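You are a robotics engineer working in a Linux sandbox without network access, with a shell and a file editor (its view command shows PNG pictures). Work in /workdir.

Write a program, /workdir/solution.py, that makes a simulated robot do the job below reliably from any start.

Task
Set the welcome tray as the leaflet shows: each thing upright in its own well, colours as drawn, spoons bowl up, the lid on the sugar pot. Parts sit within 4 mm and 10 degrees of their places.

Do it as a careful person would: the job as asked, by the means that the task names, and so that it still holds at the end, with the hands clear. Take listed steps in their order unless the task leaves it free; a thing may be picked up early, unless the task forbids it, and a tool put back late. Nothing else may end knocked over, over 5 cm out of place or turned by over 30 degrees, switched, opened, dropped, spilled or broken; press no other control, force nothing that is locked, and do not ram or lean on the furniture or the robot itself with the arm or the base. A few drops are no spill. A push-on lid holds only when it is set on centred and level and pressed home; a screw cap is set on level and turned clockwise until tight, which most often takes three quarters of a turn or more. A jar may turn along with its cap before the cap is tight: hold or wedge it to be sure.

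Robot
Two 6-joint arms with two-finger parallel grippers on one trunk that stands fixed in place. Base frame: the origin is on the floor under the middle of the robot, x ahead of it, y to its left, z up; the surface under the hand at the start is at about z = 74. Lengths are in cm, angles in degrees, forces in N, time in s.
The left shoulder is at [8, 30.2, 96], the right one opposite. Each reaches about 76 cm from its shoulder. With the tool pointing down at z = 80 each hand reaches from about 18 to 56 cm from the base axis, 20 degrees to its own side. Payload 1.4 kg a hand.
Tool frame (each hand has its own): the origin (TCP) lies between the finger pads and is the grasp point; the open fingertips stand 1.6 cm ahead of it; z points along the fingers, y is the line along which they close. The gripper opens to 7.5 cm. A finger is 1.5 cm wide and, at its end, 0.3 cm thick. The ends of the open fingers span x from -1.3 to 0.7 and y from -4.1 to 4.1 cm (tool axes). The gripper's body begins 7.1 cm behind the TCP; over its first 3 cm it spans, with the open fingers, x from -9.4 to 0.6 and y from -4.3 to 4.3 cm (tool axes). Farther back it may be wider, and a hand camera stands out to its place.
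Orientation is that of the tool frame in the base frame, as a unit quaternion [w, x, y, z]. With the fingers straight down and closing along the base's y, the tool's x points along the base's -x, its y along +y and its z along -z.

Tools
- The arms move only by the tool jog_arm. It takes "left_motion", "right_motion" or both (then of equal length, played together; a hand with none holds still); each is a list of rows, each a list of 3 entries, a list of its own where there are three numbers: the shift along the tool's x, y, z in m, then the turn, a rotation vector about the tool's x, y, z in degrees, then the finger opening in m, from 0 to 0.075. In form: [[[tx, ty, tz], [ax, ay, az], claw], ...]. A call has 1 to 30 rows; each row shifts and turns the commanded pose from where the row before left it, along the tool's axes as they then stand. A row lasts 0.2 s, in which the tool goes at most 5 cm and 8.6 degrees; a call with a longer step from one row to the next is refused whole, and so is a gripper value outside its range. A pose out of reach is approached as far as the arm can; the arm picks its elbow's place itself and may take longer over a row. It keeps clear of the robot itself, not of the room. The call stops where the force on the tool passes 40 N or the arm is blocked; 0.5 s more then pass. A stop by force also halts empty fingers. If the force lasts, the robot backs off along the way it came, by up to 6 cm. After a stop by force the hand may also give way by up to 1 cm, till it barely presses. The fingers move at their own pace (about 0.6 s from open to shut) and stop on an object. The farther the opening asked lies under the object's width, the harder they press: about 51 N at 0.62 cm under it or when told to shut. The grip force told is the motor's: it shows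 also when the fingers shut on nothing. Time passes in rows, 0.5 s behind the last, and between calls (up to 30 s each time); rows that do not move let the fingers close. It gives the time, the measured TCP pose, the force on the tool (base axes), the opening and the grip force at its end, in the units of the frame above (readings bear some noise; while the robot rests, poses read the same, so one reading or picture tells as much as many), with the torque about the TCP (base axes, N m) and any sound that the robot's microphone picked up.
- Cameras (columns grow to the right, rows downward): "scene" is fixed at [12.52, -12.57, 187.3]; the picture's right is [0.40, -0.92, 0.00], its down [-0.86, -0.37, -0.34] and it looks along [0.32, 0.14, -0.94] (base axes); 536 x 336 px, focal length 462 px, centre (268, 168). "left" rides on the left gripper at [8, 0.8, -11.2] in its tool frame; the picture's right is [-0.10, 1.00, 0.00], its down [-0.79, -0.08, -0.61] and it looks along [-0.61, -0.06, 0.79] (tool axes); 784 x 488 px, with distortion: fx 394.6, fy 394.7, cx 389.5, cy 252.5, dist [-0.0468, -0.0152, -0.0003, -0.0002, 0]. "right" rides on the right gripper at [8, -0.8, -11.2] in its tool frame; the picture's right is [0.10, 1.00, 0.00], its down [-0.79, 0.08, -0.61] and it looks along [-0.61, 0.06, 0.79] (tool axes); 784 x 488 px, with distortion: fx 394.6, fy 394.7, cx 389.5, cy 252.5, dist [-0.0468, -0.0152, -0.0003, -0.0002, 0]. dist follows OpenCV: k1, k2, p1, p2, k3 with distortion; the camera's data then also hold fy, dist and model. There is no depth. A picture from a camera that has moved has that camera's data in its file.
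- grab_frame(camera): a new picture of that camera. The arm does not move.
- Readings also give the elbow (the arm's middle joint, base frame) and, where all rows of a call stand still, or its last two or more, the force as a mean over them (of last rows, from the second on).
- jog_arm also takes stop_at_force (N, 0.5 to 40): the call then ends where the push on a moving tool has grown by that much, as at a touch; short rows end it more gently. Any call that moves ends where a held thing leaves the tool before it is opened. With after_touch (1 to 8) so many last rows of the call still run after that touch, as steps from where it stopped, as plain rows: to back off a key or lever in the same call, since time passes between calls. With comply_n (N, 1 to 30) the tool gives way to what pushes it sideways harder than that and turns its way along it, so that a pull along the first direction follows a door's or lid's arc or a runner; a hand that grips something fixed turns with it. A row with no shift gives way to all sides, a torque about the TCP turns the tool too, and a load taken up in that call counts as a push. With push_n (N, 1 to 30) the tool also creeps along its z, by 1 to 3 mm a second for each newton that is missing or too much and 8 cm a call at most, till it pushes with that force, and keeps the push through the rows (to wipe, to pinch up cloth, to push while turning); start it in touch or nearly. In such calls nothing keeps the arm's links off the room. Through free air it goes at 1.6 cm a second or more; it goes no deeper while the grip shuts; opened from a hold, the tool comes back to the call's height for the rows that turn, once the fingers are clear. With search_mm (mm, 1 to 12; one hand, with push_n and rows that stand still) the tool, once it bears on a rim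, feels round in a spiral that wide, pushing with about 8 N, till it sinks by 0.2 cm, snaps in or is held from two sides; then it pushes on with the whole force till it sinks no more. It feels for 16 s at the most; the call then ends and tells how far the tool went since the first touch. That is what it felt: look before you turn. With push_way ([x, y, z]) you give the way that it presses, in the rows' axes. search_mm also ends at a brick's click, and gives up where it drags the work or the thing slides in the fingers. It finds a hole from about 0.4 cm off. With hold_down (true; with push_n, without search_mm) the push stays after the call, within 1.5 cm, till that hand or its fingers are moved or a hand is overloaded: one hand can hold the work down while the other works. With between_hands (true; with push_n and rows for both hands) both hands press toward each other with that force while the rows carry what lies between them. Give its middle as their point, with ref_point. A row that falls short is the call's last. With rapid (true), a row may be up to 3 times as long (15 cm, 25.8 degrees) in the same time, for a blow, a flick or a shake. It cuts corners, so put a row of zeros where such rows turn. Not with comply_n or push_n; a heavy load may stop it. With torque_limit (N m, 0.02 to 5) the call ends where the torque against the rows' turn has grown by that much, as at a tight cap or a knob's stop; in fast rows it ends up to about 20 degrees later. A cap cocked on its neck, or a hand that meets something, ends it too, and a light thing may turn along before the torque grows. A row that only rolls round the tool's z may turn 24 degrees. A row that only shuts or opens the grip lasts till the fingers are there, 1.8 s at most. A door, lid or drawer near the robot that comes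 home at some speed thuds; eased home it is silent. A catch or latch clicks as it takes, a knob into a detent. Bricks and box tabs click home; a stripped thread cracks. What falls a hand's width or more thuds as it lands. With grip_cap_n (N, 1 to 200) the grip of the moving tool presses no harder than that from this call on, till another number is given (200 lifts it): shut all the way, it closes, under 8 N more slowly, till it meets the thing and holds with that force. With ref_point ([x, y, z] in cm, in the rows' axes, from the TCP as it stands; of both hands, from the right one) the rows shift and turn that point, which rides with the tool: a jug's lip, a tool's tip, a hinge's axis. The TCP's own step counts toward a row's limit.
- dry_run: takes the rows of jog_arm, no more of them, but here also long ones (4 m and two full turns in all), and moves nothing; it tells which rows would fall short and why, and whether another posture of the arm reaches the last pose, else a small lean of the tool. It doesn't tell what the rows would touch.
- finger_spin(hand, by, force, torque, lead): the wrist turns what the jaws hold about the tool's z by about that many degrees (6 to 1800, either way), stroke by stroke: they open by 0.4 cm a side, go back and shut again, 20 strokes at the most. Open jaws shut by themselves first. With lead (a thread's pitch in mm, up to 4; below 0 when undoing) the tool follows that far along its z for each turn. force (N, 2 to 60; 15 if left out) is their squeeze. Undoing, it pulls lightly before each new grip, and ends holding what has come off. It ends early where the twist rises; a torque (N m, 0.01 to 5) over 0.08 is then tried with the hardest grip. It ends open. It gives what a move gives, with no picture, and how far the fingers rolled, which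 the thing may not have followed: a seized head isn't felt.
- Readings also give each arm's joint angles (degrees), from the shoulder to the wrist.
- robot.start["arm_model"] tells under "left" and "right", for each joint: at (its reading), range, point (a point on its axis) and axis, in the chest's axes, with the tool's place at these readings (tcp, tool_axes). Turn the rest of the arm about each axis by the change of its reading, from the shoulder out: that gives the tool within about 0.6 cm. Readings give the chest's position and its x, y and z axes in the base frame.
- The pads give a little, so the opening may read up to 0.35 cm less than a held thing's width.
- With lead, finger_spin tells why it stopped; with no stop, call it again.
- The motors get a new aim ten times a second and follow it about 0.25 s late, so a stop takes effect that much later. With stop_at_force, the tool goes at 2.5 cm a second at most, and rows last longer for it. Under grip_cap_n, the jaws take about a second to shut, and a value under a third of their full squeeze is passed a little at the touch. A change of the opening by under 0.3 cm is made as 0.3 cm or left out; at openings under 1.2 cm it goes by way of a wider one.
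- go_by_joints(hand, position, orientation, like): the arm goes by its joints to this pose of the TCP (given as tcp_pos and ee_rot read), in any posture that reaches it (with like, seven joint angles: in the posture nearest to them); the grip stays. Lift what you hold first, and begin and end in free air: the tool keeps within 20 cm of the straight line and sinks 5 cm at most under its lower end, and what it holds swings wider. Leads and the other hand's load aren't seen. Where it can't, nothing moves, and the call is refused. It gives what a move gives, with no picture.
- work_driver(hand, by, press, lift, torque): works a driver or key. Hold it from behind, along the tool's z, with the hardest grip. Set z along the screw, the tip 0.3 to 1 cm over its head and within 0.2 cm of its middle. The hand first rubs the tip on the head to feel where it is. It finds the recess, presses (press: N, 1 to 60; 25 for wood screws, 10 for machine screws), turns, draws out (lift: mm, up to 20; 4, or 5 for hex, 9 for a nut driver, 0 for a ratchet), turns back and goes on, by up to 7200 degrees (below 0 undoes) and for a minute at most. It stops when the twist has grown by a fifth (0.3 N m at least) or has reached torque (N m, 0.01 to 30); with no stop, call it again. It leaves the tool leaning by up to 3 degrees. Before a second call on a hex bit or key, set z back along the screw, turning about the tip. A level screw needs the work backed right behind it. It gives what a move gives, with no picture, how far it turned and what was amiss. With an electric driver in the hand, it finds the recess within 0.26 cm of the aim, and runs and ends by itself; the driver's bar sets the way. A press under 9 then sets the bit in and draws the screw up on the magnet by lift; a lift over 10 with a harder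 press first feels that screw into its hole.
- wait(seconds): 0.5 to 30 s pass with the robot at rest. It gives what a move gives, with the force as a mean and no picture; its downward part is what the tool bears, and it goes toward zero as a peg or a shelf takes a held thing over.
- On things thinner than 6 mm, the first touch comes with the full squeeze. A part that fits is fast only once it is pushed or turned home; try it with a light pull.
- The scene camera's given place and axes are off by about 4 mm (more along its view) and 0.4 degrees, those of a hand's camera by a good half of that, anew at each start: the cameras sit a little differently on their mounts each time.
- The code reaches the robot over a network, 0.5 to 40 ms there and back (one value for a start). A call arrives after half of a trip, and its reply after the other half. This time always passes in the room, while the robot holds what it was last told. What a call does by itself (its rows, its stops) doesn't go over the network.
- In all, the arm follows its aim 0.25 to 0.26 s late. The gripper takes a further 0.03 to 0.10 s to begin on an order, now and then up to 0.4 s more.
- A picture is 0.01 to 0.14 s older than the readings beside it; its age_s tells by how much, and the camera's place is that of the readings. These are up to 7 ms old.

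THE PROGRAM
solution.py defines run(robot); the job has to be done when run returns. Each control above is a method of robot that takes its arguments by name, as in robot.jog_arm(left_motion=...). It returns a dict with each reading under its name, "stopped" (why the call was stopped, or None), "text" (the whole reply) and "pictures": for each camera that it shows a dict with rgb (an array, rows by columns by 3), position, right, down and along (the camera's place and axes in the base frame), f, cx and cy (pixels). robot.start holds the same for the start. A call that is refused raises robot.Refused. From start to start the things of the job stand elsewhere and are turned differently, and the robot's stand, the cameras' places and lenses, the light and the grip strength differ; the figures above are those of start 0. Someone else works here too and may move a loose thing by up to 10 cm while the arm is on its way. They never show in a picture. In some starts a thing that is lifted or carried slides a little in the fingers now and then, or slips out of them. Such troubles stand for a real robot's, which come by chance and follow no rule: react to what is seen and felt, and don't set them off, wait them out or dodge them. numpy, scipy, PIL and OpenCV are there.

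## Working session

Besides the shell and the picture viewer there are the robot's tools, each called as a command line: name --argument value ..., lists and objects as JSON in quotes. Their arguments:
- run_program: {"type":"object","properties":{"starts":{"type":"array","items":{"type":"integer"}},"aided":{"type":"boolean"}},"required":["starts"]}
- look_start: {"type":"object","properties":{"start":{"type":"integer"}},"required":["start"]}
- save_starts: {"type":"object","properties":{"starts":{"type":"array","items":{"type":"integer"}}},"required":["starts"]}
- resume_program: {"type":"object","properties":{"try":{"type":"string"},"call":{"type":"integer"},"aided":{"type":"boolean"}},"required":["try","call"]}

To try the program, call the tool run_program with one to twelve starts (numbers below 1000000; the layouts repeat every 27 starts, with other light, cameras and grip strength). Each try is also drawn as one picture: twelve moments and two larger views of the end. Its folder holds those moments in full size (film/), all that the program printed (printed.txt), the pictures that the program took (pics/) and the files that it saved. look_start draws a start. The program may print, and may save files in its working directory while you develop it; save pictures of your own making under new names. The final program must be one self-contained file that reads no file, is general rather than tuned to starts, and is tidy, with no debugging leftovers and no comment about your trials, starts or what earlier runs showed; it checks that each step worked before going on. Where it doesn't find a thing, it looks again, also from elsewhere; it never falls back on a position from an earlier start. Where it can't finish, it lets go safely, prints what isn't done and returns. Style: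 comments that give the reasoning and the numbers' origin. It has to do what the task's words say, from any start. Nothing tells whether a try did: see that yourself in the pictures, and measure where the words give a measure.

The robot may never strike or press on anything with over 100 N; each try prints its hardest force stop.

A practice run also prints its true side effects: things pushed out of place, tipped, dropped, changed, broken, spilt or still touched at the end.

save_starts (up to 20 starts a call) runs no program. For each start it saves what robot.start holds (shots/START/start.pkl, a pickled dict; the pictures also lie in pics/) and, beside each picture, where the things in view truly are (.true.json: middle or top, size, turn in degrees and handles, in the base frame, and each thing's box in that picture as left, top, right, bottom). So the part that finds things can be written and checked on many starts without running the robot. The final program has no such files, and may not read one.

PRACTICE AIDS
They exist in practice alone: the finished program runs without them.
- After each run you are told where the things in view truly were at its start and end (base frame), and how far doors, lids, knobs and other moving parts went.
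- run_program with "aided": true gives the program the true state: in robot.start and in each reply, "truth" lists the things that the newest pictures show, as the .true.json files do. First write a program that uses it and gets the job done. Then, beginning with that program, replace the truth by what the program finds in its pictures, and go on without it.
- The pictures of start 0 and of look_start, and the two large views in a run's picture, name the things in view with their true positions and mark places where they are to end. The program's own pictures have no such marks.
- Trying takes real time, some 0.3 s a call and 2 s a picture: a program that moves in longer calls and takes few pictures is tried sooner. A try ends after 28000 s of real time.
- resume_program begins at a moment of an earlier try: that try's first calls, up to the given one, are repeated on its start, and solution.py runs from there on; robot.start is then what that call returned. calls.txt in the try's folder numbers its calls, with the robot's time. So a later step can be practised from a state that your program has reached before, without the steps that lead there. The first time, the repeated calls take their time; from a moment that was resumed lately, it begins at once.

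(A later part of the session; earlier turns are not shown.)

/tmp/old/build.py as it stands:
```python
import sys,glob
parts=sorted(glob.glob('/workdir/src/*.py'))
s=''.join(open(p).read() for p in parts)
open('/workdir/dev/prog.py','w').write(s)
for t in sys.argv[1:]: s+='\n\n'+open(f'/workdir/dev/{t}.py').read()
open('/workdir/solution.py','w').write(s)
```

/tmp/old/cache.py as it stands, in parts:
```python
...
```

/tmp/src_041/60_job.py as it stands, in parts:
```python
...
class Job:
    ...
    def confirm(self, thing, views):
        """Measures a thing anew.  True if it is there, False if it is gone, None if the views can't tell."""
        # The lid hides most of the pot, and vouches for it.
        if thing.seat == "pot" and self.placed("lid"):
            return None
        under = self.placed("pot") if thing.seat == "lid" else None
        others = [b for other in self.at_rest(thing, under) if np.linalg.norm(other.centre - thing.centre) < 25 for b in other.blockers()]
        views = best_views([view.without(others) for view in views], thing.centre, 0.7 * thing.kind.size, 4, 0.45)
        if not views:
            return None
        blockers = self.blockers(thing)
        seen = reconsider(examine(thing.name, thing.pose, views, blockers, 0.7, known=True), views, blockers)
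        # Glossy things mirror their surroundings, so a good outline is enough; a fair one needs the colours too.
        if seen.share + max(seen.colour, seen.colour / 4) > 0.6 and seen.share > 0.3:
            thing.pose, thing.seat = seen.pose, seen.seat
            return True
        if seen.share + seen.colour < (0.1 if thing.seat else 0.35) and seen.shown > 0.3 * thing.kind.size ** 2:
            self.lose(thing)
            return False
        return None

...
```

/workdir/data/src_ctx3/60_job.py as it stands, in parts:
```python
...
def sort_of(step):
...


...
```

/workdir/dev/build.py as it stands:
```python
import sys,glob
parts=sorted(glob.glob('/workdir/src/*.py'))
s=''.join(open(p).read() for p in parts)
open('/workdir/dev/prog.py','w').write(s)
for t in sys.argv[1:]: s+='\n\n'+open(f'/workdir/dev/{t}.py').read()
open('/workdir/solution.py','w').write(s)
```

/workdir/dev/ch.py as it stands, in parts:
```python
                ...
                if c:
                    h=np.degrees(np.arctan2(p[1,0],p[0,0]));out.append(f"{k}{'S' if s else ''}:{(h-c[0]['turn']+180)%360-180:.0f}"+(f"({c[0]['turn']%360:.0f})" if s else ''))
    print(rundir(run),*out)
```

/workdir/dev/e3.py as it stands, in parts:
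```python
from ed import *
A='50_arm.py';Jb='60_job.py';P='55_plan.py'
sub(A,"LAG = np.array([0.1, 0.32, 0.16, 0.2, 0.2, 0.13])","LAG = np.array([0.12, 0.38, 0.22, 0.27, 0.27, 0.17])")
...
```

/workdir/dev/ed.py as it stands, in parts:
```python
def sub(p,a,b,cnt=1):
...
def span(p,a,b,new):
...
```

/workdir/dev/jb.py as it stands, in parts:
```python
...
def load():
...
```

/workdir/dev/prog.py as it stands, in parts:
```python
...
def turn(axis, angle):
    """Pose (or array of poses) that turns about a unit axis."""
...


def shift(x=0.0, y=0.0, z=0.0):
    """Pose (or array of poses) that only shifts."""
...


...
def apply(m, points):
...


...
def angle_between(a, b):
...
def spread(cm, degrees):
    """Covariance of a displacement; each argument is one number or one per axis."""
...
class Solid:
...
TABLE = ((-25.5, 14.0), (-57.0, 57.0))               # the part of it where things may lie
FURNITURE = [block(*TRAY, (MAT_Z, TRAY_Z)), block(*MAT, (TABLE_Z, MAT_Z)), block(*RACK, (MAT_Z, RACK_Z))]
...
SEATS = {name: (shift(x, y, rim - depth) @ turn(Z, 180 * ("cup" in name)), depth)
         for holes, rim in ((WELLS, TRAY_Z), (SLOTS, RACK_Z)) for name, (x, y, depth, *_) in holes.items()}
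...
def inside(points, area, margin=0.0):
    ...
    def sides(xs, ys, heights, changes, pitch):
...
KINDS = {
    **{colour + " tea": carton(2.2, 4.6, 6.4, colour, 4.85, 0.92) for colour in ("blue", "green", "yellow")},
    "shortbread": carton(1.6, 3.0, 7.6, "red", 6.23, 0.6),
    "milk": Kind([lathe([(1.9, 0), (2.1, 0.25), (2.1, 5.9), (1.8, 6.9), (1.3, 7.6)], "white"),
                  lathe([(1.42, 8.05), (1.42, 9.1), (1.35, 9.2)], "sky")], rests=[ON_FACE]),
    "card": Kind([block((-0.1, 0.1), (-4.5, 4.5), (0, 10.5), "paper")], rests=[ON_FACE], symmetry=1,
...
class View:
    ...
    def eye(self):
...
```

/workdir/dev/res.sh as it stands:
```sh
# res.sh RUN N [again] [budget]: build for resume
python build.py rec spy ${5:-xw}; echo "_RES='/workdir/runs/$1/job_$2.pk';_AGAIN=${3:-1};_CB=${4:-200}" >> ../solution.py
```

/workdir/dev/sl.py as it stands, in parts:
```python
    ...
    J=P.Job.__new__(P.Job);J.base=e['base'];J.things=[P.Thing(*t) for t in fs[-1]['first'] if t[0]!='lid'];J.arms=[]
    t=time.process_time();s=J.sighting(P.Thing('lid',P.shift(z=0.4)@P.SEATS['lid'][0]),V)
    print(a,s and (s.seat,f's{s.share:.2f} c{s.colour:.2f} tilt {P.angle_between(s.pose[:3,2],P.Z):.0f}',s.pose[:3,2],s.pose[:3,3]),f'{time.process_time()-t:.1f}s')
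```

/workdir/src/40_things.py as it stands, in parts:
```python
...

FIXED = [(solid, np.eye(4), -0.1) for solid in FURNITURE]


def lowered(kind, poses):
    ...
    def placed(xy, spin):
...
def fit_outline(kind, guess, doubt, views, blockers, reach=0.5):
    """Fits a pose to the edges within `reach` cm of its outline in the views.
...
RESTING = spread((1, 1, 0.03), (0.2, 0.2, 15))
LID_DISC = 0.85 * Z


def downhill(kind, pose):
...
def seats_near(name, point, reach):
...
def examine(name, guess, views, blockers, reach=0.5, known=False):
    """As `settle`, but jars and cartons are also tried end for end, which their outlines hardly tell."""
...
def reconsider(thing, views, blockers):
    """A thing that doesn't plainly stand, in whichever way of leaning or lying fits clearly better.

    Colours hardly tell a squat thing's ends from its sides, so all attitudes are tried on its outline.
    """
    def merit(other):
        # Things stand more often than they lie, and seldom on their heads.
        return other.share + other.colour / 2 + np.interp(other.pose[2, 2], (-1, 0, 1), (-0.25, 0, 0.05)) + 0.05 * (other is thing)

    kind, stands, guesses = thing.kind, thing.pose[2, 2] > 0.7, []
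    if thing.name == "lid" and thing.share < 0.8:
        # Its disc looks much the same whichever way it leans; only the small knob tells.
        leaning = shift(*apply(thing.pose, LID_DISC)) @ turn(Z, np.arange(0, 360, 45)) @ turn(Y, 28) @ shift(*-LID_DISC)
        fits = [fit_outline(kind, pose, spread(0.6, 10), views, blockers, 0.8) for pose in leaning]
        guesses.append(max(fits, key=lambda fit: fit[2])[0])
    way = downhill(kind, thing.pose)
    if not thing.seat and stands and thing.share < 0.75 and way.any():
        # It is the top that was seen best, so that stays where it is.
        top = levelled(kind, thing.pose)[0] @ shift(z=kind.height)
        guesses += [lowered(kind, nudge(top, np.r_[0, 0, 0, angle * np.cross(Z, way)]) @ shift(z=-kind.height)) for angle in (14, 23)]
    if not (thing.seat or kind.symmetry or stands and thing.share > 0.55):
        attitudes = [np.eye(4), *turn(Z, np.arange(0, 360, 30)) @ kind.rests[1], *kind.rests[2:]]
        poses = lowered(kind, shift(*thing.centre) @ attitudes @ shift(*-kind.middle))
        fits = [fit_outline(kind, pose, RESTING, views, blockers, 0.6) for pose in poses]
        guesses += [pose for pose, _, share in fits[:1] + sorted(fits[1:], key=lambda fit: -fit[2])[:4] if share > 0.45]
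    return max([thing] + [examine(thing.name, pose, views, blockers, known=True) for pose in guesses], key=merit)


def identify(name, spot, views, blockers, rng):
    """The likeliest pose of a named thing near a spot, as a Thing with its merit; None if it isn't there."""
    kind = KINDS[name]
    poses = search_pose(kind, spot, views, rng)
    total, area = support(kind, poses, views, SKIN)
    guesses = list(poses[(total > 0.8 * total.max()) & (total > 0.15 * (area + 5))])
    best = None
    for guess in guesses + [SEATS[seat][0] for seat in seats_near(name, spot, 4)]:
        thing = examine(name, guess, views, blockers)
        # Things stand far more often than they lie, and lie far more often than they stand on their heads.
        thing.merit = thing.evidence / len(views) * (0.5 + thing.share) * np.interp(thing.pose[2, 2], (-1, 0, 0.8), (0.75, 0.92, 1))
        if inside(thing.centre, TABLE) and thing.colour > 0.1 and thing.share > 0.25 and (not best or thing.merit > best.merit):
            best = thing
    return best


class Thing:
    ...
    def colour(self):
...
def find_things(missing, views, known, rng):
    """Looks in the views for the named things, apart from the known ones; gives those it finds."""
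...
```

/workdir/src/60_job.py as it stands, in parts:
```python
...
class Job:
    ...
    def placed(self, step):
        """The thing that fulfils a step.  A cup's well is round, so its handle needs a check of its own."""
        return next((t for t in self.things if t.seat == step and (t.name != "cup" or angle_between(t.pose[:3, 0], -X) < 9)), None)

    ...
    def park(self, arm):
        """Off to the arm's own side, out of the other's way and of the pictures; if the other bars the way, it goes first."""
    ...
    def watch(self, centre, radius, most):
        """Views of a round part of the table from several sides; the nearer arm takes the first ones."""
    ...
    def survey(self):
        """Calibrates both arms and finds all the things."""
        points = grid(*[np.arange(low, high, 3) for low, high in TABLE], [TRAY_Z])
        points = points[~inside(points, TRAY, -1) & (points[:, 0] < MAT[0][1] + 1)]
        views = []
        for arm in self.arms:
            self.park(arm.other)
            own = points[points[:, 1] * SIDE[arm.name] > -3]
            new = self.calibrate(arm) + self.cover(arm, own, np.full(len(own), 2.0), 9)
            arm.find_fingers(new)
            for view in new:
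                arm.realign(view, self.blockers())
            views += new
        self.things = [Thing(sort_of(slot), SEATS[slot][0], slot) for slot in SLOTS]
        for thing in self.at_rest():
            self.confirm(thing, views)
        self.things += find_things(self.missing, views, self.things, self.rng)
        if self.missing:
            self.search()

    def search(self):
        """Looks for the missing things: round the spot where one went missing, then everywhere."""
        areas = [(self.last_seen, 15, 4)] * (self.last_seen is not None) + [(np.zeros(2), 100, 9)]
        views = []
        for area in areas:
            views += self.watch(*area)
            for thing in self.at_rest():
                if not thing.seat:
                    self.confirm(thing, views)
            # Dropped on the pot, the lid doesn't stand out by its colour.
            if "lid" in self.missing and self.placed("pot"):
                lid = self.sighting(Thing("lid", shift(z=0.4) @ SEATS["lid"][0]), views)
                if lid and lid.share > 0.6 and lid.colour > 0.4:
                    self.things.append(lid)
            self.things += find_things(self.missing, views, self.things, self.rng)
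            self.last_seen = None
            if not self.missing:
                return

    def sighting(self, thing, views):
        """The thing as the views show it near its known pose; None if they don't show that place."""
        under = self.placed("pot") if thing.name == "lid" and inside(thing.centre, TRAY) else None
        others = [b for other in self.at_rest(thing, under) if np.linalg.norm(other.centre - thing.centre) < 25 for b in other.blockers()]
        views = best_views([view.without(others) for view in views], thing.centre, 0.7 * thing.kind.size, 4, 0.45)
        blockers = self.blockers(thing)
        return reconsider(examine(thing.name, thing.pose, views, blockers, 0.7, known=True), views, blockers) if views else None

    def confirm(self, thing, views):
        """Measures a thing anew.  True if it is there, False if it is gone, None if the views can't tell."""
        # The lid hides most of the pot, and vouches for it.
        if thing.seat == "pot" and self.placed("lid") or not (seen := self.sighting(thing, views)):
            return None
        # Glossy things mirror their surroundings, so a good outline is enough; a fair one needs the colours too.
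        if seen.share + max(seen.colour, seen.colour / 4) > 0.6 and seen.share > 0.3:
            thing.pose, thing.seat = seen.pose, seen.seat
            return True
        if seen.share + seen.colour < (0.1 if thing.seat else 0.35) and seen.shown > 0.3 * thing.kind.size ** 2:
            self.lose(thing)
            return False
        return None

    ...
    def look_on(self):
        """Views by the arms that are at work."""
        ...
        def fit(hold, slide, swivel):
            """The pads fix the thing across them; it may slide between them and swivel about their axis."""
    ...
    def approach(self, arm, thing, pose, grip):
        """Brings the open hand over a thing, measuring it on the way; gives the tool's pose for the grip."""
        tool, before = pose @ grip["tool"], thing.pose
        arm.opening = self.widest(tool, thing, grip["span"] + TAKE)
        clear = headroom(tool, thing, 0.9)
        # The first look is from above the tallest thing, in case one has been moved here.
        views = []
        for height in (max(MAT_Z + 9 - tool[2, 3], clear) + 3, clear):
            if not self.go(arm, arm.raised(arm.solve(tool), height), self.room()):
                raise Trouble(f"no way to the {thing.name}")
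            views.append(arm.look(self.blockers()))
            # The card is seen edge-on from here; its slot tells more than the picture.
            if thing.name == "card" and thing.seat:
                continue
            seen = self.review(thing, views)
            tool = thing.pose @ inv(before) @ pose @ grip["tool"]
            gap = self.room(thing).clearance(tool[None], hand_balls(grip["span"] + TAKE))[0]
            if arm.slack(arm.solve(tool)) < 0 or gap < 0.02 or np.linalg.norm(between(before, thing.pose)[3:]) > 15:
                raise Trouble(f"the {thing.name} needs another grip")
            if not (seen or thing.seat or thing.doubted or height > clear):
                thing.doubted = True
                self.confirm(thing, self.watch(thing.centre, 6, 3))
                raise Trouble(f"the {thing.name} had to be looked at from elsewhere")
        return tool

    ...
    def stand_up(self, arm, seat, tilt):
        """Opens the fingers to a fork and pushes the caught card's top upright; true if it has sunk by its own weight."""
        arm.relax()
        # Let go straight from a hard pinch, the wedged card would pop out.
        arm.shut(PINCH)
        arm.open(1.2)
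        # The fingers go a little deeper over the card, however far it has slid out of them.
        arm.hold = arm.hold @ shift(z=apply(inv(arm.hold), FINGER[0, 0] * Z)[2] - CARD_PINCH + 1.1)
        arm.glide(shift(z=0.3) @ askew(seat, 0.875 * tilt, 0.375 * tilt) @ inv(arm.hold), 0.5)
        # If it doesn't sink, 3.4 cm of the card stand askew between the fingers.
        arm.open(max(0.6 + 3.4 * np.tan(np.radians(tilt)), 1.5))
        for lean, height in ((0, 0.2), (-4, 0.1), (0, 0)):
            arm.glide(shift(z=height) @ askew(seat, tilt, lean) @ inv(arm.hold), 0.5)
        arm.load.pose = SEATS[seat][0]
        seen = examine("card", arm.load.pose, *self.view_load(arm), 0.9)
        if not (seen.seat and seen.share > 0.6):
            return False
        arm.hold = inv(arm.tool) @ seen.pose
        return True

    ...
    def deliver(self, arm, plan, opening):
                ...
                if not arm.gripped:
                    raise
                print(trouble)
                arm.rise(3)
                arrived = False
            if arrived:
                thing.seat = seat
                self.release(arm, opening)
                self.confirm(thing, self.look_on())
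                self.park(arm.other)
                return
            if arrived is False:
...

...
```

```bash
cd /workdir/dev; export OMP_NUM_THREADS=1; sed -i "s/\['turn'\]/['yaw']/g" ch.py; python ch.py 044_start10 044_start16 044_start20 0 14 12 15 17 18 7 13 19 26 3 4 6 9 11
```

```text
044_start10 177:-2 178:-2 180:5 182:5 184S:-2(175) 185:-3 190:-3 191:-6 192:-7 194:19 196:1 197:-1 198:-2 200:-3 202:-3 204S:-81(183) 205S:-66(183) 206S:-64(183) 207S:-64(183) 209:-62 211:-62 213S:4(242) 214S:-1(242) 215S:8(242) 217:9 219:10 221S:15(170) 225S:1(175) 225S:2(170)
044_start16 117:0 118:-0 125:5 130:-3 130:-0 131:4 132:3 138:-4 138:-0 156:0 156:2 174:-0 174:-1 192:-1 192:-0 241:-2 241:-0 242:-2 246:-2 264:-1 264:1 265:-4 265:0 266:-4 266:-1 268:-1 270:-1 272S:-0(181) 273:3 274:3 276:1 278:-0 280S:1(180) 284S:1(180) 284S:-0(181) 324S:-0(180) 324S:-1(181) 364S:-0(180) 364S:-0(181)
044_start20 106:1 124:-0 124:4 142:-0 142:3 160:-0 160:1 233:1 233:9 251:1 251:3 276:0 277:2 279:2 281:2 283S:2(178) 284:-0 285:0 287:0 289:-0 291S:-0(180) 295S:-0(178) 295S:-1(180) 317S:-0(178) 317S:-0(180)
033_start0 49:1 50:-1 79:3 80:0 193:1 194:-0 196:-0 198:-1 200S:1(181) 201:0 202:1 204:0 206:0 208S:9(180) 212S:-1(181) 212S:0(180)
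033_start14 123:-1 124:1 167:1 171:-2 171:2 196:-0 197:-0 199:1 201:0 203S:1(180) 204:-1 205:-1 207:3 209:2 211S:-3(178) 215S:-1(180) 215S:2(178)
035_start12
038_start15 203:0 204:0 206:1 208:1 210S:2(179) 211:8 212:13 213:22 214:20 219:8 223:6 224:30 225:3 232:6 233:5 235:4 237:4 239:4 241:4 243:4 245:4 252:0 253:1 255:1 257:0 259S:-1(180) 263S:-0(179) 263S:-0(180)
038_start17 143:1 217:1 218:1 220:1 222:2 224S:8(179) 225:-0 226:-1 228:-1 230:-1 236S:-1(179) 236S:-0(181)
040_start18 190:0 195:0 196:1 197:2 199:2 201:2 203S:-2(179) 204:-1 205:-1 207:-0 209:1 211S:2(180) 215S:1(180) 215S:-0(179)
040_start7 109:2 110:2 117:0 118:-2 187:-0 188:-2 190:-1 192:-1 194S:-1(181) 195:-0 196:-0 198:0 200:0 202S:0(180) 206S:-0(181) 206S:-0(180)
040_start13 44:1 44:0 213:-1 214:-1 216:-1 218:-1 220S:0(181) 221:1 222:-0 224:1 226:1 228S:3(179) 232S:-0(181) 232S:-1(179)
040_start19 44:2 44:-1 232:-2 233:-1 235:-1 237:-1 239S:-1(181) 240:2 241:2 243:-1 245:1 246:-1 247:-0 249:-1 251:-0 253S:2(180) 257S:-0(180) 257S:-0(181)
041_start26 199:-2 200:-2 202:-1 204:-1 206S:1(181) 207:-2 208:-2 210:7 212:7 214S:-2(173) 215S:-1(173) 216S:-3(173) 218:-2 220:-3 222S:7(183) 223S:-0(183) 224S:0(183) 226:0 228:0 230S:0(180) 234S:0(181) 234S:1(180)
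041_start3 46:-2 47:-2 160:-0 185:-1 186:1 187:1 189:1 191:1 193S:-0(179) 194:-2 195:-2 197:6 199:6 201S:-2(174) 205S:1(179) 205S:0(174)
041_start4 206:-2 207:-1 209:-1 211:-1 213S:2(181) 214:4 215:1 217:0 219:-1 221S:1(180) 225S:0(180) 225S:1(181)
044_start6 58:-1 160:-9 254:-1 255:-1 256:-2 258:-2 260:-1 262S:1(182) 263:-2 264:-2 266:4 268:4 270S:-2(176) 274S:0(176) 274S:1(182)
044_start9 201:0 202:-0 204:1 206:1 208S:0(180) 209:0 210:1 212:1 214:1 216S:2(179) 220S:-1(179) 220S:-1(180)
044_start11 41:0 41:3 225:4 226:-2 228:-1 230:-2 232S:1(182) 233:-2 234:-2 239:1 240:2 242:2 244:2 246S:2(178) 250S:0(182) 250S:0(178)
```

```bash
cd /workdir/dev; for n in card spoon; do for r in ../runs/04[0-4]_start*/; do grep -h "confirm $n" $r/log.txt | sed -E 's/.*confirm [a-z]+ (True|None|False).* c(-?[0-9.]+) s([0-9.]+).*/\1:\3\/\2/; s/True/T/; s/None/N/' | tr '\n' ' ' | cut -c1-200; echo; done; done
```

```text
T:0.75/0.23 T:0.82/-0.03 T:0.64/0.06 

T:0.67/0.19 T:0.85/0.11 T:0.87/0.02 

T:0.60/0.27 T:0.73/-0.01 T:0.65/0.02 

T:0.60/0.30 T:0.75/0.07 T:0.74/0.09 

T:0.74/0.23 T:0.95/-0.34 T:0.73/-0.19 

T:0.77/0.24 T:0.83/-0.11 T:0.67/-0.07 

T:0.68/0.32 T:0.92/0.10 T:0.80/-0.19 

T:0.70/0.36 T:0.80/0.12 T:0.87/0.04 

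T:0.66/-0.10 

T:0.69/-0.31 T:0.78/-0.29 

N:0.53/0.06 T:0.77/0.00 T:0.74/-0.23 

T:0.64/0.25 T:0.98/0.19 T:0.88/0.17 

T:0.60/0.21 T:0.84/-0.27 T:0.72/-0.30 T:0.91/-0.29 T:0.84/-0.24 

T:0.74/0.29 N:0.46/0.01 

T:0.67/0.17 T:0.90/-0.12 T:0.80/0.10 

T:0.74/0.20 T:0.81/0.21 T:0.85/0.07 

T:0.78/0.19 T:0.71/0.21 T:0.89/0.26 T:0.90/0.30 T:0.88/-0.06 T:0.85/0.23 T:0.55/0.26 T:0.92/0.08 T:0.88/0.02 T:0.78/-0.15 

T:0.88/0.16 T:0.90/0.14 T:0.83/0.14 T:0.83/0.19 T:0.81/-0.05 T:0.84/0.18 T:0.83/0.22 T:0.88/0.16 T:0.94/0.06 T:0.93/-0.08 T:0.98/-0.06 

T:0.88/-0.02 T:0.82/0.07 T:0.90/-0.01 T:0.91/0.02 T:0.86/-0.05 T:0.83/0.14 T:0.88/0.18 T:0.90/0.13 N:0.52/-0.06 T:0.81/-0.02 

T:0.86/0.25 T:0.91/0.24 T:0.86/0.26 T:0.65/0.29 T:0.88/0.09 T:0.82/0.23 T:0.86/0.29 T:0.84/0.19 T:0.80/-0.03 T:0.80/0.08 

T:0.99/0.23 T:0.93/0.20 T:0.93/0.19 T:0.88/0.25 T:0.86/-0.19 T:0.89/0.20 T:0.85/0.24 T:0.93/-0.10 T:0.96/-0.41 T:0.91/-0.11 

T:0.92/0.18 T:0.98/0.13 T:0.87/0.15 T:0.66/0.16 T:0.91/-0.07 T:0.90/0.15 T:0.89/0.19 T:0.84/-0.07 T:0.80/-0.23 T:0.87/-0.07 

T:0.88/0.35 T:0.87/0.32 T:0.82/0.25 T:0.66/0.30 T:0.89/-0.09 T:0.84/0.26 T:0.85/0.32 T:0.94/0.09 T:0.73/-0.31 T:0.88/-0.32 

T:0.94/0.13 T:0.93/0.09 T:0.85/0.09 T:0.84/0.12 T:0.86/0.00 T:0.79/0.15 T:0.65/0.15 T:0.91/0.08 T:0.71/-0.20 T:0.80/-0.11 


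T:0.96/-0.46 T:0.94/-0.12 N:0.63/-0.41 T:0.91/-0.18 

T:0.97/0.29 T:0.91/0.28 T:0.97/0.23 T:0.93/0.28 T:0.93/-0.16 T:0.86/0.24 T:0.52/0.26 T:0.91/-0.06 N:0.71/-0.47 T:0.86/-0.19 

T:0.94/0.21 T:0.97/0.25 T:0.90/0.22 T:0.90/0.29 T:0.96/-0.08 T:0.92/0.22 T:0.94/0.25 T:0.92/-0.05 T:0.87/-0.32 T:0.89/-0.14 

T:0.95/0.02 T:0.91/0.04 T:0.89/0.17 T:0.73/0.19 T:0.87/0.03 T:0.82/0.15 T:0.87/0.18 T:0.91/0.04 T:0.89/-0.22 T:0.81/-0.02 T:0.79/-0.30 T:0.93/-0.01 N:0.63/-0.26 T:0.89/-0.12 

T:0.96/0.21 T:0.93/0.12 T:0.85/0.15 T:0.78/0.21 T:0.83/-0.05 T:0.88/0.11 T:0.88/0.14 T:0.93/-0.02 T:0.87/-0.40 T:0.95/-0.07 T:0.90/-0.24 N:0.53/-0.11 

T:0.93/0.27 T:0.92/0.23 T:0.87/0.16 T:0.82/0.22 T:0.87/-0.12 T:0.91/0.12 T:0.98/-0.06 T:0.94/0.01 T:0.84/-0.18 

T:0.87/0.07 T:0.83/0.03 T:0.89/0.11 T:0.89/0.13 T:0.86/0.09 T:0.70/0.13 T:0.98/-0.02 T:0.86/-0.15 T:0.82/0.07 
```

```bash
cd /workdir/dev; export OMP_NUM_THREADS=1; cat > /tmp/e1.py <<'E'
from ed import *
span('40_things.py','''    if thing.name == "lid" and thing.share < 0.8:''','''    way = downhill''','''    if thing.name == "lid" and thing.share < 0.8:
        # Its disc looks much the same whichever way it leans; only the small knob tells.
        spin = turn(Z, np.arange(0, 360, 45))
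        leaning = [*shift(*apply(thing.pose, LID_DISC)) @ spin @ turn(Y, 28) @ shift(*-LID_DISC)]
        if seats_near("lid", thing.centre, 3):
            leaning += [*SEATS["lid"][0] @ spin @ LID_ASKEW]
        fits = [fit_outline(kind, pose, spread(0.6, 10), views, blockers, 0.8) for pose in leaning]
        guesses.append(max(fits, key=lambda fit: fit[2])[0])
''')
sub('40_things.py','''LID_DISC = 0.85 * Z
''','''LID_DISC = 0.85 * Z
LID_ASKEW = shift(0.9, 0, 0.55) @ turn(Y, -22)       # from its seat, with one edge dipped into the pot
''')
sub('40_things.py','''        if inside(thing.centre, TABLE) and thing.colour > 0.1 and thing.share > 0.25 and (not best or thing.merit > best.merit):
''','''        plain = thing.colour > 0.1 and thing.share > (0.25 if kind.stands else PLAIN)
        if plain and inside(thing.centre, TABLE) and (not best or thing.merit > best.merit):
''')
sub('40_things.py','''FIXED = [(solid, np.eye(4), -0.1) for solid in FURNITURE]
''','''FIXED = [(solid, np.eye(4), -0.1) for solid in FURNITURE]
PLAIN = 0.6             # the share of an outline that chance edges don't make up
''')
sub('60_job.py','''        return reconsider(examine(thing.name, thing.pose, views, blockers, 0.7, known=True), views, blockers) if views else None
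''','''        if not views:
            return None
        seen = reconsider(examine(thing.name, thing.pose, views, blockers, 0.7, known=True), views, blockers)
        # The open pot's rim passes for the lid's outline, but its sugar not for the lid's colour.
        if under and seen.colour < 0.35:
            seen.share = seen.evidence = 0
        return seen
''')
span('60_job.py','''            # Dropped on the pot, the lid''','''            self.things += find_things(self.missing, views, self.things, self.rng)
            self.last_seen = None''','''            # The lid on the pot and the thin things in their slots don't stand out by their colours.
            for seat, (pose, _) in SEATS.items():
                name = sort_of(seat)
                vacant = name in self.missing and all(thing.seat != seat for thing in self.things)
                if vacant and (self.placed("pot") if name == "lid" else not KINDS[name].stands):
                    seen = self.sighting(Thing(name, pose), views)
                    if seen and seen.share > PLAIN:
                        self.things.append(seen)
''')
sub('60_job.py','''if not (seen.seat and seen.share > 0.6):''','''if not (seen.seat and seen.share > PLAIN):''')
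sub('60_job.py','''angle_between(t.pose[:3, 0], -X) < 9)''','''angle_between(t.pose[:3, 0], -X) < 6)''')
sub('60_job.py','''            # The card is seen edge-on from here; its slot tells more than the picture.
            if thing.name == "card" and thing.seat:''','''            # From here the card is seen edge-on and a cup's handle hardly at all; once seated they are known better.
            if thing.name in ("card", "cup") and thing.seat:''')
sub('60_job.py','''                self.confirm(thing, self.look_on())
                self.park(arm.other)
''','''                # A cup's heading takes views from several sides.
                self.confirm(thing, self.watch(thing.centre, 6, 4) if thing.name == "cup" else self.look_on())
                self.park(arm.other)
''')
sub('60_job.py','''                return None
            for height in (1, 0.5, 0.25) if depth else (1,):''','''                return None
            # What can't be made out between the fingers is rather set down in the open and taken anew.
            if depth and arm.load.kind.stands and arm.load.share < 0.4:
                return False
            for height in (1, 0.5, 0.25) if depth else (1,):''')
E
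PYTHONPATH=.:$PYTHONPATH python /tmp/e1.py; python build.py rec spy; sed -i 's/P.shift(z=0.4)@//' sl.py; python sl.py 044_start16 135,136,137,138 135,136 139,140,141,142,143 127,128,129,130 123,124; cat ../src/50_arm.py | sed -n 1,416p | grep -n "parked"
```

```text
135,136,137,138 (None, 's0.93 c0.92 tilt 20', array([-0.34, -0.05,  0.94]), array([ 0.72, -5.27, 80.08])) 2.1s
135,136 (None, 's0.95 c0.88 tilt 20', array([-0.33, -0.08,  0.94]), array([ 0.72, -5.25, 80.08])) 1.4s
139,140,141,142,143 (None, 's0.87 c0.87 tilt 21', array([-0.35, -0.07,  0.93]), array([ 0.71, -5.26, 80.06])) 2.0s
127,128,129,130 ('lid', 's0.00 c0.00 tilt 0', array([0., 0., 1.]), array([-0.18, -5.38, 79.48])) 0.7s
123,124 ('lid', 's0.00 c0.00 tilt 1', array([0.  , 0.02, 1.  ]), array([-0.07, -5.37, 79.35])) 1.8s
105:        self.parked = False
184:        self.parked, aims = False, np.array(aims)
```

```bash
cd /workdir/dev; bash res.sh 044_start16 806 1 75; tail -c 200 ../solution.py
```

```text
 S['step']


# resume the whole job
def _locate(J): _restore(J,_RES); _G.budget=_G.R.n+_CB
Job.locate_tray=_locate
Job.survey=lambda J:None
_RES='/workdir/runs/044_start16/job_806.pk';_AGAIN=1;_CB=75
```

resume_program --try "044_start16" --call 806 --aided true

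```text
start 16: the program ran to its end; ended at 1336 s after 97 calls; force stops 0; side effects: none; picture: runs/051_start16/film.png
truly, at the start (base frame, cm): blue tea carton middle [51.5, 0.9, 78.4], turned -90.0 degrees; green tea carton middle [38.4, 2.9, 78.4], turned 102.0 degrees; yellow tea carton middle [51.5, 8.7, 78.4], turned -90.0 degrees; shortbread packet middle [39.9, 26.3, 74.8], turned 3.0 degrees; shortbread packet middle [23.5, -14.6, 79.0], turned -30.0 degrees; small milk bottle middle [43.5, 2.0, 79.8], turned -90.0 degrees; mini red jam jar middle [37.4, 10.6, 77.4], turned 7.0 degrees; mini orange jam jar middle [29.7, 0.5, 77.4], turned 30.0 degrees; mini purple jam jar middle [46.9, 24.7, 76.0], turned -177.0 degrees; gold coffee capsule middle [27.0, 18.9, 76.7], turned 19.0 degrees; teal coffee capsule middle [24.5, -9.2, 76.7], turned -30.0 degrees; gold coffee capsule middle [22.8, 10.7, 76.7], turned 11.0 degrees; teal coffee capsule middle [43.7, 9.8, 76.7], turned 2.0 degrees; blue rimmed cup middle [25.6, -45.9, 78.1], turned 108.0 degrees; coffee spoon middle [52.4, -45.2, 80.9], turned -90.0 degrees; blue rimmed cup middle [38.5, -47.8, 78.1], turned -12.0 degrees
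truly, at the end (base frame, cm): blue tea carton middle [49.3, -8.4, 79.0], turned -90.0 degrees; green tea carton middle [49.3, -14.0, 79.0], turned -90.0 degrees; yellow tea carton middle [49.3, -19.9, 79.0], turned -90.0 degrees; shortbread packet middle [49.2, -30.4, 79.6], turned 90.0 degrees; shortbread packet middle [49.2, -26.1, 79.6], turned -90.0 degrees; small milk bottle middle [49.3, -36.8, 80.4], turned -79.0 degrees; mini red jam jar middle [42.4, -8.3, 78.2], turned -24.0 degrees; mini orange jam jar middle [42.5, -14.5, 78.2], turned 173.0 degrees; mini purple jam jar middle [42.5, -20.7, 78.2], turned -2.0 degrees; gold coffee capsule middle [27.0, 18.9, 76.7], turned 19.0 degrees; teal coffee capsule middle [24.5, -9.2, 76.7], turned -30.0 degrees; gold coffee capsule middle [22.8, 10.7, 76.7], turned 11.0 degrees; teal coffee capsule middle [43.7, 9.8, 76.7], turned 1.0 degrees; blue rimmed cup middle [25.6, -45.9, 78.1], turned 108.0 degrees; coffee spoon middle [52.4, -45.2, 80.9], turned -90.0 degrees; blue rimmed cup middle [38.5, -47.8, 78.1], turned -12.0 degrees
aborted
```

```bash
cd /workdir/dev; cat ../runs/051_start16/log.txt | cut -c1-160 | grep -v "   glide" | tail -50
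```

```text
 806 ===== lid cpu 4
 806 PRINT lid: nothing found that can be moved there
 806 SEARCH ['lid']
 811   pic 193 right 292/0.84 d0.03,0.07
 814   pic 194 right 291/0.82 d0.01,0.07
 817   pic 195 right 158/0.74 d0.02,0.04
 820   pic 196 right 218/0.76 d0.02,0.05
 823   pic 197 right 255/0.85 d0.05,0.06
 826   pic 198 right 39/0.58 d0.02,0.03 43/0.64 d0.08,0.05
 829   pic 199 right 318/0.71 d0.01,0.02 320/0.71 d0.03,0.03
 832   pic 200 right 77/0.68 d0.03,0.03 78/0.68 d0.08,0.06
 835   pic 201 right 61/0.60 d0.05,0.06 67/0.66 d0.09,0.07
 841   pic 202 left 3/0.04 d0.03,0.06 52/0.71 d0.14,0.29
 844   pic 203 left 276/0.74 d0.05,0.08
 847   pic 204 left 100/0.68 d0.03,0.08 101/0.68 d0.09,0.11
 850   pic 205 left 33/0.52 d0.02,0.02 38/0.60 d0.06,0.11
 853   pic 206 left 402/0.84 d0.03,0.16
 856   pic 207 left 290/0.69 d0.03,0.06 292/0.69 d0.07,0.06
 859   pic 208 left 325/0.82 d0.04,0.03
 862   pic 209 left 7/0.07 d0.01,0.02 29/0.30 d0.11,0.37 62/0.68 d1.51,0.19
 865   pic 210 left 65/0.55 d0.02,0.11 74/0.65 d0.19,0.35
 865   confirm gold capsule True  c0.74 s0.77 d0.56  err[-0.02  0.04 -0.01] tilt 0/0
 865   confirm gold capsule True  c0.77 s0.70 d0.01  err[-0.08 -0.    0.01] tilt 0/0
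 865   confirm teal capsule True  c0.78 s0.86 d0.06  err[-0.01  0.05 -0.01] tilt 0/0
 865   confirm teal capsule True  c0.64 s0.72 d0.00  err[-0.05 -0.   -0.01] tilt 0/0
 865   confirm cup True  c0.60 s0.68 d0.05  err[ 0.1  -0.03  0.03] tilt 0/0
 865   confirm cup True  c0.63 s0.73 d0.08  err[-0.05  0.08  0.07] tilt 0/0
 865   RECONSIDERED lid s0.39 c0.89 t0 h-34 -> s0.92 c0.92 t20 h-170
 865 SEARCHED, missing []
 869 PICK lid right [ 0.2  -5.34 81.38] lean 20 w1.3 site [-0.    0.    2.75] [ 2. 21. 26. 24.  2. -7.]
 872   pic 211 right 139/0.80 d0.02,0.02
 872   confirm lid True  c0.76 s0.91 d0.10  
 875   pic 212 right 136/0.80 d0.02,0.05
 875   confirm lid True  c0.83 s0.94 d0.07  
 880   shut (20.0,) 1.3 20.0
 885   witness dist 35 angle 97 slant 64 cpu 1.4
 885  PUT [-0.13 -5.37 79.5 ] 0.7 lean -0 [  9.  31.  12.  47.  -1. -81.]
 886   pic 213 right 151/0.83 d0.04,0.04
 887   pic 214 left 150/0.77 d0.02,0.05
 887   load  s0.80 w1.3 dh [-0.07 -0.03 -0.06  0.32  1.95  0.14] foot [-0.15 -5.24 82.45] 
 894   pic 215 right 139/0.87 d0.03,0.03
 895   pic 216 left 151/0.76 d0.01,0.03
 895   load  s0.99 w1.3 dh [ 0.01  0.01  0.    0.06 -0.08  0.03] foot [-0.14 -5.38 79.53] 
 895  DOWN True [-0.   -0.01  0.03]
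 900   pic 217 right 151/0.81 d0.03,0.05
 901   pic 218 left 174/0.80 d0.01,0.01
 901   confirm lid True lid c0.79 s0.99 d0.03 [-0.11 -5.37 80.88] 
 903 ===== spoon 1 cpu 19
 903 ABORT
 903 END cpu 19
```

```bash
cd /workdir/dev; python build.py rec spy
```

```text
(no output)
```

run_program --starts '[21,22,23,24,25,2]' --aided true

```text
start 21: the program ran to its end; ended at 1975 s after 1352 calls; force stops 0; side effects: none; picture: runs/052_start21/film.png
truly, at the start (base frame, cm): blue tea carton middle [60.1, 14.5, 78.4], turned -5.0 degrees; green tea carton middle [61.9, 40.1, 75.1], turned -176.0 degrees; yellow tea carton middle [61.3, 30.0, 78.4], turned 132.0 degrees; shortbread packet middle [54.1, 34.7, 79.0], turned 157.0 degrees; shortbread packet middle [53.5, 24.4, 79.0], turned -90.0 degrees; small milk bottle middle [53.5, 17.0, 79.8], turned -90.0 degrees; mini red jam jar middle [35.8, 1.8, 77.4], turned -81.0 degrees; mini orange jam jar middle [46.2, 25.2, 77.4], turned 40.0 degrees; mini purple jam jar middle [45.6, 35.2, 77.4], turned -177.0 degrees; gold coffee capsule middle [35.9, 8.3, 76.7], turned 121.0 degrees; teal coffee capsule middle [34.8, -12.3, 76.7], turned 137.0 degrees; gold coffee capsule middle [36.5, 23.8, 76.7], turned -90.0 degrees; teal coffee capsule middle [38.6, 31.7, 76.7], turned -68.0 degrees; blue rimmed cup middle [33.5, -35.9, 78.1], turned -2.0 degrees; coffee spoon middle [62.4, -30.2, 80.9], turned -90.0 degrees; blue rimmed cup middle [41.0, -49.9, 78.1], turned 164.0 degrees
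truly, at the end (base frame, cm): blue tea carton middle [59.3, 6.7, 79.0], turned -90.0 degrees; green tea carton middle [59.3, 1.0, 79.0], turned 91.0 degrees; yellow tea carton middle [59.3, -4.9, 79.0], turned 90.0 degrees; shortbread packet middle [59.3, -11.1, 79.6], turned 90.0 degrees; shortbread packet middle [59.3, -15.4, 79.6], turned -90.0 degrees; small milk bottle middle [59.4, -21.7, 80.4], turned -82.0 degrees; mini red jam jar middle [52.5, 6.7, 78.2], turned -65.0 degrees; mini orange jam jar middle [52.4, 0.5, 78.2], turned 16.0 degrees; mini purple jam jar middle [52.5, -5.7, 78.2], turned 123.0 degrees; gold coffee capsule middle [45.8, -2.3, 77.7], turned 101.0 degrees; teal coffee capsule middle [45.7, -7.3, 77.7], turned -31.0 degrees; gold coffee capsule middle [45.7, 7.7, 77.7], turned -116.0 degrees; teal coffee capsule middle [45.7, 2.7, 77.7], turned -117.0 degrees; blue rimmed cup middle [44.9, -21.6, 79.1], turned -179.0 degrees; coffee spoon middle [53.0, -18.9, 81.0], turned -90.0 degrees; blue rimmed cup middle [44.9, -13.3, 79.1], turned -179.0 degrees
The tray is set.

start 22: the program ran to its end; ended at 2346 s after 1590 calls; force stops 0; side effects: none; picture: runs/052_start22/film.png
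truly, at the start (base frame, cm): blue tea carton middle [62.9, 16.5, 78.4], turned 40.0 degrees; green tea carton middle [61.5, 31.5, 78.4], turned -90.0 degrees; yellow tea carton middle [61.5, 23.7, 78.4], turned -90.0 degrees; shortbread packet middle [57.2, 40.4, 74.8], turned 179.0 degrees; shortbread packet middle [49.4, 26.9, 79.0], turned -105.0 degrees; small milk bottle middle [53.5, 17.0, 79.8], turned -90.0 degrees; mini red jam jar middle [45.0, 24.0, 77.4], turned -90.0 degrees; mini orange jam jar middle [37.7, -9.1, 77.4], turned -27.0 degrees; mini purple jam jar middle [46.3, 40.1, 76.0], turned 176.0 degrees; gold coffee capsule middle [56.3, 24.2, 76.7], turned 33.0 degrees; teal coffee capsule middle [43.0, 17.9, 76.7], turned -128.0 degrees; gold coffee capsule middle [36.4, 27.3, 76.7], turned -60.0 degrees; teal coffee capsule middle [37.7, 34.6, 76.7], turned -114.0 degrees; blue rimmed cup middle [32.6, -21.7, 78.1], turned 159.0 degrees; coffee spoon middle [62.4, -30.2, 80.9], turned -90.0 degrees; blue rimmed cup middle [34.2, -48.4, 78.1], turned -85.0 degrees
truly, at the end (base frame, cm): blue tea carton middle [59.3, 6.6, 79.0], turned 89.0 degrees; green tea carton middle [59.3, 0.9, 79.0], turned -91.0 degrees; yellow tea carton middle [59.3, -4.8, 79.0], turned -90.0 degrees; shortbread packet middle [59.3, -15.5, 79.6], turned 91.0 degrees; shortbread packet middle [59.3, -11.1, 79.6], turned -90.0 degrees; small milk bottle middle [59.3, -21.7, 80.4], turned -116.0 degrees; mini red jam jar middle [52.5, 6.7, 78.2], turned -139.0 degrees; mini orange jam jar middle [52.5, 0.5, 78.2], turned -71.0 degrees; mini purple jam jar middle [52.5, -5.7, 78.2], turned 22.0 degrees; gold coffee capsule middle [45.7, -2.3, 77.7], turned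 6.0 degrees; teal coffee capsule middle [45.7, -7.3, 77.7], turned -157.0 degrees; gold coffee capsule middle [45.6, 7.7, 77.7], turned -98.0 degrees; teal coffee capsule middle [45.5, 2.7, 77.7], turned -175.0 degrees; blue rimmed cup middle [44.9, -21.6, 79.1], turned -180.0 degrees; coffee spoon middle [52.8, -18.9, 81.0], turned -90.0 degrees; blue rimmed cup middle [44.9, -13.3, 79.1], turned -178.0 degrees
Not done: card

start 23: the program ran to its end; ended at 1471 s after 1039 calls; force stops 0; side effects: none; picture: runs/052_start23/film.png
truly, at the start (base frame, cm): blue tea carton middle [58.9, 21.6, 78.4], turned -109.0 degrees; green tea carton middle [51.2, 35.9, 78.4], turned 53.0 degrees; yellow tea carton middle [57.7, 31.9, 78.4], turned 81.0 degrees; shortbread packet middle [27.9, 30.2, 79.0], turned 83.0 degrees; shortbread packet middle [39.2, 19.7, 79.0], turned -109.0 degrees; small milk bottle middle [45.8, 23.0, 79.8], turned 75.0 degrees; mini red jam jar middle [31.5, -0.2, 77.4], turned 64.0 degrees; mini orange jam jar middle [30.0, 7.0, 77.4], turned -21.0 degrees; mini purple jam jar middle [45.1, 34.9, 77.4], turned 163.0 degrees; gold coffee capsule middle [36.2, 37.9, 76.7], turned 116.0 degrees; teal coffee capsule middle [35.4, 28.1, 76.7], turned -52.0 degrees; gold coffee capsule middle [28.3, 45.0, 75.6], turned 2.0 degrees; teal coffee capsule middle [27.7, 19.5, 76.7], turned -3.0 degrees; blue rimmed cup middle [34.4, -45.9, 78.1], turned -91.0 degrees; coffee spoon middle [57.4, -25.2, 80.9], turned -90.0 degrees; blue rimmed cup middle [28.9, -16.6, 78.1], turned 110.0 degrees
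truly, at the end (base frame, cm): blue tea carton middle [54.3, 11.8, 79.0], turned -90.0 degrees; green tea carton middle [54.3, 5.9, 79.0], turned 90.0 degrees; yellow tea carton middle [54.3, 0.0, 79.0], turned 89.0 degrees; shortbread packet middle [54.3, -10.5, 79.6], turned 90.0 degrees; shortbread packet middle [54.3, -6.0, 79.6], turned -90.0 degrees; small milk bottle middle [54.2, -16.6, 80.4], turned 59.0 degrees; mini red jam jar middle [47.4, 11.7, 78.2], turned 102.0 degrees; mini orange jam jar middle [47.5, 5.5, 78.2], turned 43.0 degrees; mini purple jam jar middle [47.5, -0.8, 78.2], turned 82.0 degrees; gold coffee capsule middle [40.7, 12.8, 77.7], turned -129.0 degrees; teal coffee capsule middle [40.7, 7.6, 77.7], turned -103.0 degrees; gold coffee capsule middle [40.7, 2.7, 77.7], turned 162.0 degrees; teal coffee capsule middle [40.7, -2.3, 77.7], turned -66.0 degrees; blue rimmed cup middle [39.9, -16.5, 79.1], turned -179.0 degrees; coffee spoon middle [47.8, -17.9, 81.0], turned -90.0 degrees; blue rimmed cup middle [39.8, -8.3, 79.1], turned -179.0 degrees
The tray is set.

start 24: the program ran to its end; ended at 1368 s after 906 calls; force stops 0; side effects: none; picture: runs/052_start24/film.png
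truly, at the start (base frame, cm): blue tea carton middle [64.5, 9.4, 78.4], turned 102.0 degrees; green tea carton middle [59.7, 21.6, 78.4], turned -82.0 degrees; yellow tea carton middle [60.8, 16.1, 78.4], turned -5.0 degrees; shortbread packet middle [51.8, 18.7, 79.0], turned 21.0 degrees; shortbread packet middle [36.5, -5.6, 79.0], turned -157.0 degrees; small milk bottle middle [54.6, 5.3, 79.8], turned 27.0 degrees; mini red jam jar middle [43.3, 11.3, 77.4], turned 108.0 degrees; mini orange jam jar middle [33.6, -13.3, 77.4], turned -136.0 degrees; mini purple jam jar middle [42.6, 21.9, 77.4], turned 60.0 degrees; gold coffee capsule middle [53.1, 29.1, 75.6], turned -148.0 degrees; teal coffee capsule middle [33.0, -0.2, 76.7], turned 124.0 degrees; gold coffee capsule middle [35.3, 25.3, 76.7], turned -107.0 degrees; teal coffee capsule middle [36.5, 6.6, 76.7], turned -90.0 degrees; blue rimmed cup middle [31.4, -49.9, 77.9], turned -74.0 degrees; coffee spoon middle [62.4, -40.2, 80.9], turned -90.0 degrees; blue rimmed cup middle [37.6, -63.0, 77.3], turned -71.0 degrees
truly, at the end (base frame, cm): blue tea carton middle [59.4, -3.1, 79.0], turned 90.0 degrees; green tea carton middle [59.4, -8.9, 79.0], turned -89.0 degrees; yellow tea carton middle [59.4, -14.7, 79.0], turned -89.0 degrees; shortbread packet middle [60.2, -30.0, 78.2], turned 177.0 degrees; shortbread packet middle [59.3, -22.8, 79.1], turned 90.0 degrees; small milk bottle middle [43.8, -48.0, 79.8], turned -154.0 degrees; mini red jam jar middle [43.3, 11.3, 77.4], turned 108.0 degrees; mini orange jam jar middle [33.7, -13.3, 77.4], turned -136.0 degrees; mini purple jam jar middle [42.6, 21.9, 77.4], turned 60.0 degrees; gold coffee capsule middle [53.1, 29.1, 75.6], turned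 -148.0 degrees; teal coffee capsule middle [33.0, -0.2, 76.7], turned 124.0 degrees; gold coffee capsule middle [35.3, 25.3, 76.7], turned -107.0 degrees; teal coffee capsule middle [36.5, 6.6, 76.7], turned -90.0 degrees; blue rimmed cup middle [31.2, -50.0, 77.8], turned -75.0 degrees; coffee spoon middle [62.7, -40.1, 80.9], turned -90.0 degrees; blue rimmed cup middle [37.6, -63.2, 77.3], turned -73.0 degrees
aborted

start 25: the program ran to its end; ended at 1328 s after 933 calls; force stops 0; side effects: none; picture: runs/052_start25/film.png
truly, at the start (base frame, cm): blue tea carton middle [53.1, 19.9, 78.4], turned 153.0 degrees; green tea carton middle [48.8, 39.1, 78.4], turned -153.0 degrees; yellow tea carton middle [54.4, 27.2, 78.4], turned 111.0 degrees; shortbread packet middle [30.1, 25.3, 79.0], turned 95.0 degrees; shortbread packet middle [40.3, 26.5, 79.0], turned 133.0 degrees; small milk bottle middle [41.1, 20.6, 79.8], turned -83.0 degrees; mini red jam jar middle [25.1, 16.4, 77.4], turned 10.0 degrees; mini orange jam jar middle [35.0, 21.5, 77.4], turned -90.0 degrees; mini purple jam jar middle [37.9, 33.0, 77.4], turned -37.0 degrees; gold coffee capsule middle [26.5, 36.0, 76.7], turned -90.0 degrees; teal coffee capsule middle [25.1, 7.7, 76.7], turned -130.0 degrees; gold coffee capsule middle [25.1, 30.6, 76.7], turned -78.0 degrees; teal coffee capsule middle [23.5, 23.3, 76.7], turned -24.0 degrees; blue rimmed cup middle [42.0, -47.1, 77.7], turned 164.0 degrees; coffee spoon middle [52.4, -25.2, 80.9], turned -90.0 degrees; blue rimmed cup middle [25.9, -38.8, 78.1], turned 6.0 degrees
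truly, at the end (base frame, cm): blue tea carton middle [49.1, 11.6, 79.0], turned 90.0 degrees; green tea carton middle [49.2, 5.9, 79.0], turned 90.0 degrees; yellow tea carton middle [49.3, 0.0, 79.0], turned 90.0 degrees; shortbread packet middle [49.3, -6.0, 79.6], turned 90.0 degrees; shortbread packet middle [49.3, -10.6, 79.6], turned 90.0 degrees; small milk bottle middle [49.3, -16.7, 80.4], turned -71.0 degrees; mini red jam jar middle [42.4, 11.8, 78.2], turned 97.0 degrees; mini orange jam jar middle [42.4, 5.6, 78.2], turned -84.0 degrees; mini purple jam jar middle [42.4, -0.6, 78.2], turned 90.0 degrees; gold coffee capsule middle [35.6, 12.8, 77.7], turned -92.0 degrees; teal coffee capsule middle [35.6, 7.8, 77.7], turned 84.0 degrees; gold coffee capsule middle [35.6, 2.6, 77.7], turned 152.0 degrees; teal coffee capsule middle [35.6, -2.3, 77.7], turned -115.0 degrees; blue rimmed cup middle [34.8, -16.6, 79.1], turned -178.0 degrees; coffee spoon middle [43.0, -17.8, 81.0], turned -90.0 degrees; blue rimmed cup middle [34.8, -8.2, 79.1], turned -179.0 degrees
The tray is set.

start 2: the program ran to its end; ended at 1587 s after 1106 calls; force stops 0; side effects: none; picture: runs/052_start2/film.png
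truly, at the start (base frame, cm): blue tea carton middle [51.5, 15.9, 78.4], turned -90.0 degrees; green tea carton middle [50.7, 32.1, 78.4], turned 54.0 degrees; yellow tea carton middle [48.6, 23.1, 78.4], turned 133.0 degrees; shortbread packet middle [40.7, 34.9, 79.0], turned -103.0 degrees; shortbread packet middle [35.6, 23.8, 79.0], turned -163.0 degrees; small milk bottle middle [43.5, 17.0, 79.8], turned -90.0 degrees; mini red jam jar middle [27.5, 10.6, 77.4], turned -175.0 degrees; mini orange jam jar middle [24.5, 0.6, 77.4], turned -79.0 degrees; mini purple jam jar middle [30.2, 16.7, 77.4], turned 85.0 degrees; gold coffee capsule middle [26.3, 34.0, 76.7], turned 32.0 degrees; teal coffee capsule middle [37.4, 18.1, 76.7], turned 138.0 degrees; gold coffee capsule middle [24.4, 23.7, 76.7], turned -148.0 degrees; teal coffee capsule middle [26.1, -11.0, 76.7], turned -30.0 degrees; blue rimmed cup middle [26.3, -22.5, 78.1], turned -68.0 degrees; coffee spoon middle [52.4, -30.2, 80.9], turned -90.0 degrees; blue rimmed cup middle [29.4, -38.8, 78.1], turned -151.0 degrees
truly, at the end (base frame, cm): blue tea carton middle [49.2, 6.6, 79.0], turned -90.0 degrees; green tea carton middle [49.2, 0.9, 79.0], turned -91.0 degrees; yellow tea carton middle [49.3, -4.9, 79.0], turned 90.0 degrees; shortbread packet middle [49.3, -15.5, 79.6], turned 90.0 degrees; shortbread packet middle [49.3, -11.1, 79.6], turned -90.0 degrees; small milk bottle middle [49.2, -21.8, 80.4], turned -99.0 degrees; mini red jam jar middle [42.4, 6.6, 78.2], turned 27.0 degrees; mini orange jam jar middle [42.4, 0.6, 78.2], turned -130.0 degrees; mini purple jam jar middle [42.5, -5.7, 78.2], turned 60.0 degrees; teal coffee capsule middle [35.6, 2.7, 77.7], turned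 124.0 degrees; gold coffee capsule middle [35.6, -2.2, 77.7], turned 94.0 degrees; teal coffee capsule middle [35.6, -7.4, 77.7], turned 112.0 degrees; blue rimmed cup middle [34.9, -21.5, 79.1], turned -179.0 degrees; coffee spoon middle [42.7, -18.9, 81.0], turned -91.0 degrees; blue rimmed cup middle [34.8, -13.3, 79.1], turned 180.0 degrees; coffee spoon middle [43.0, -22.8, 81.0], turned -90.0 degrees
The tray is set.
```

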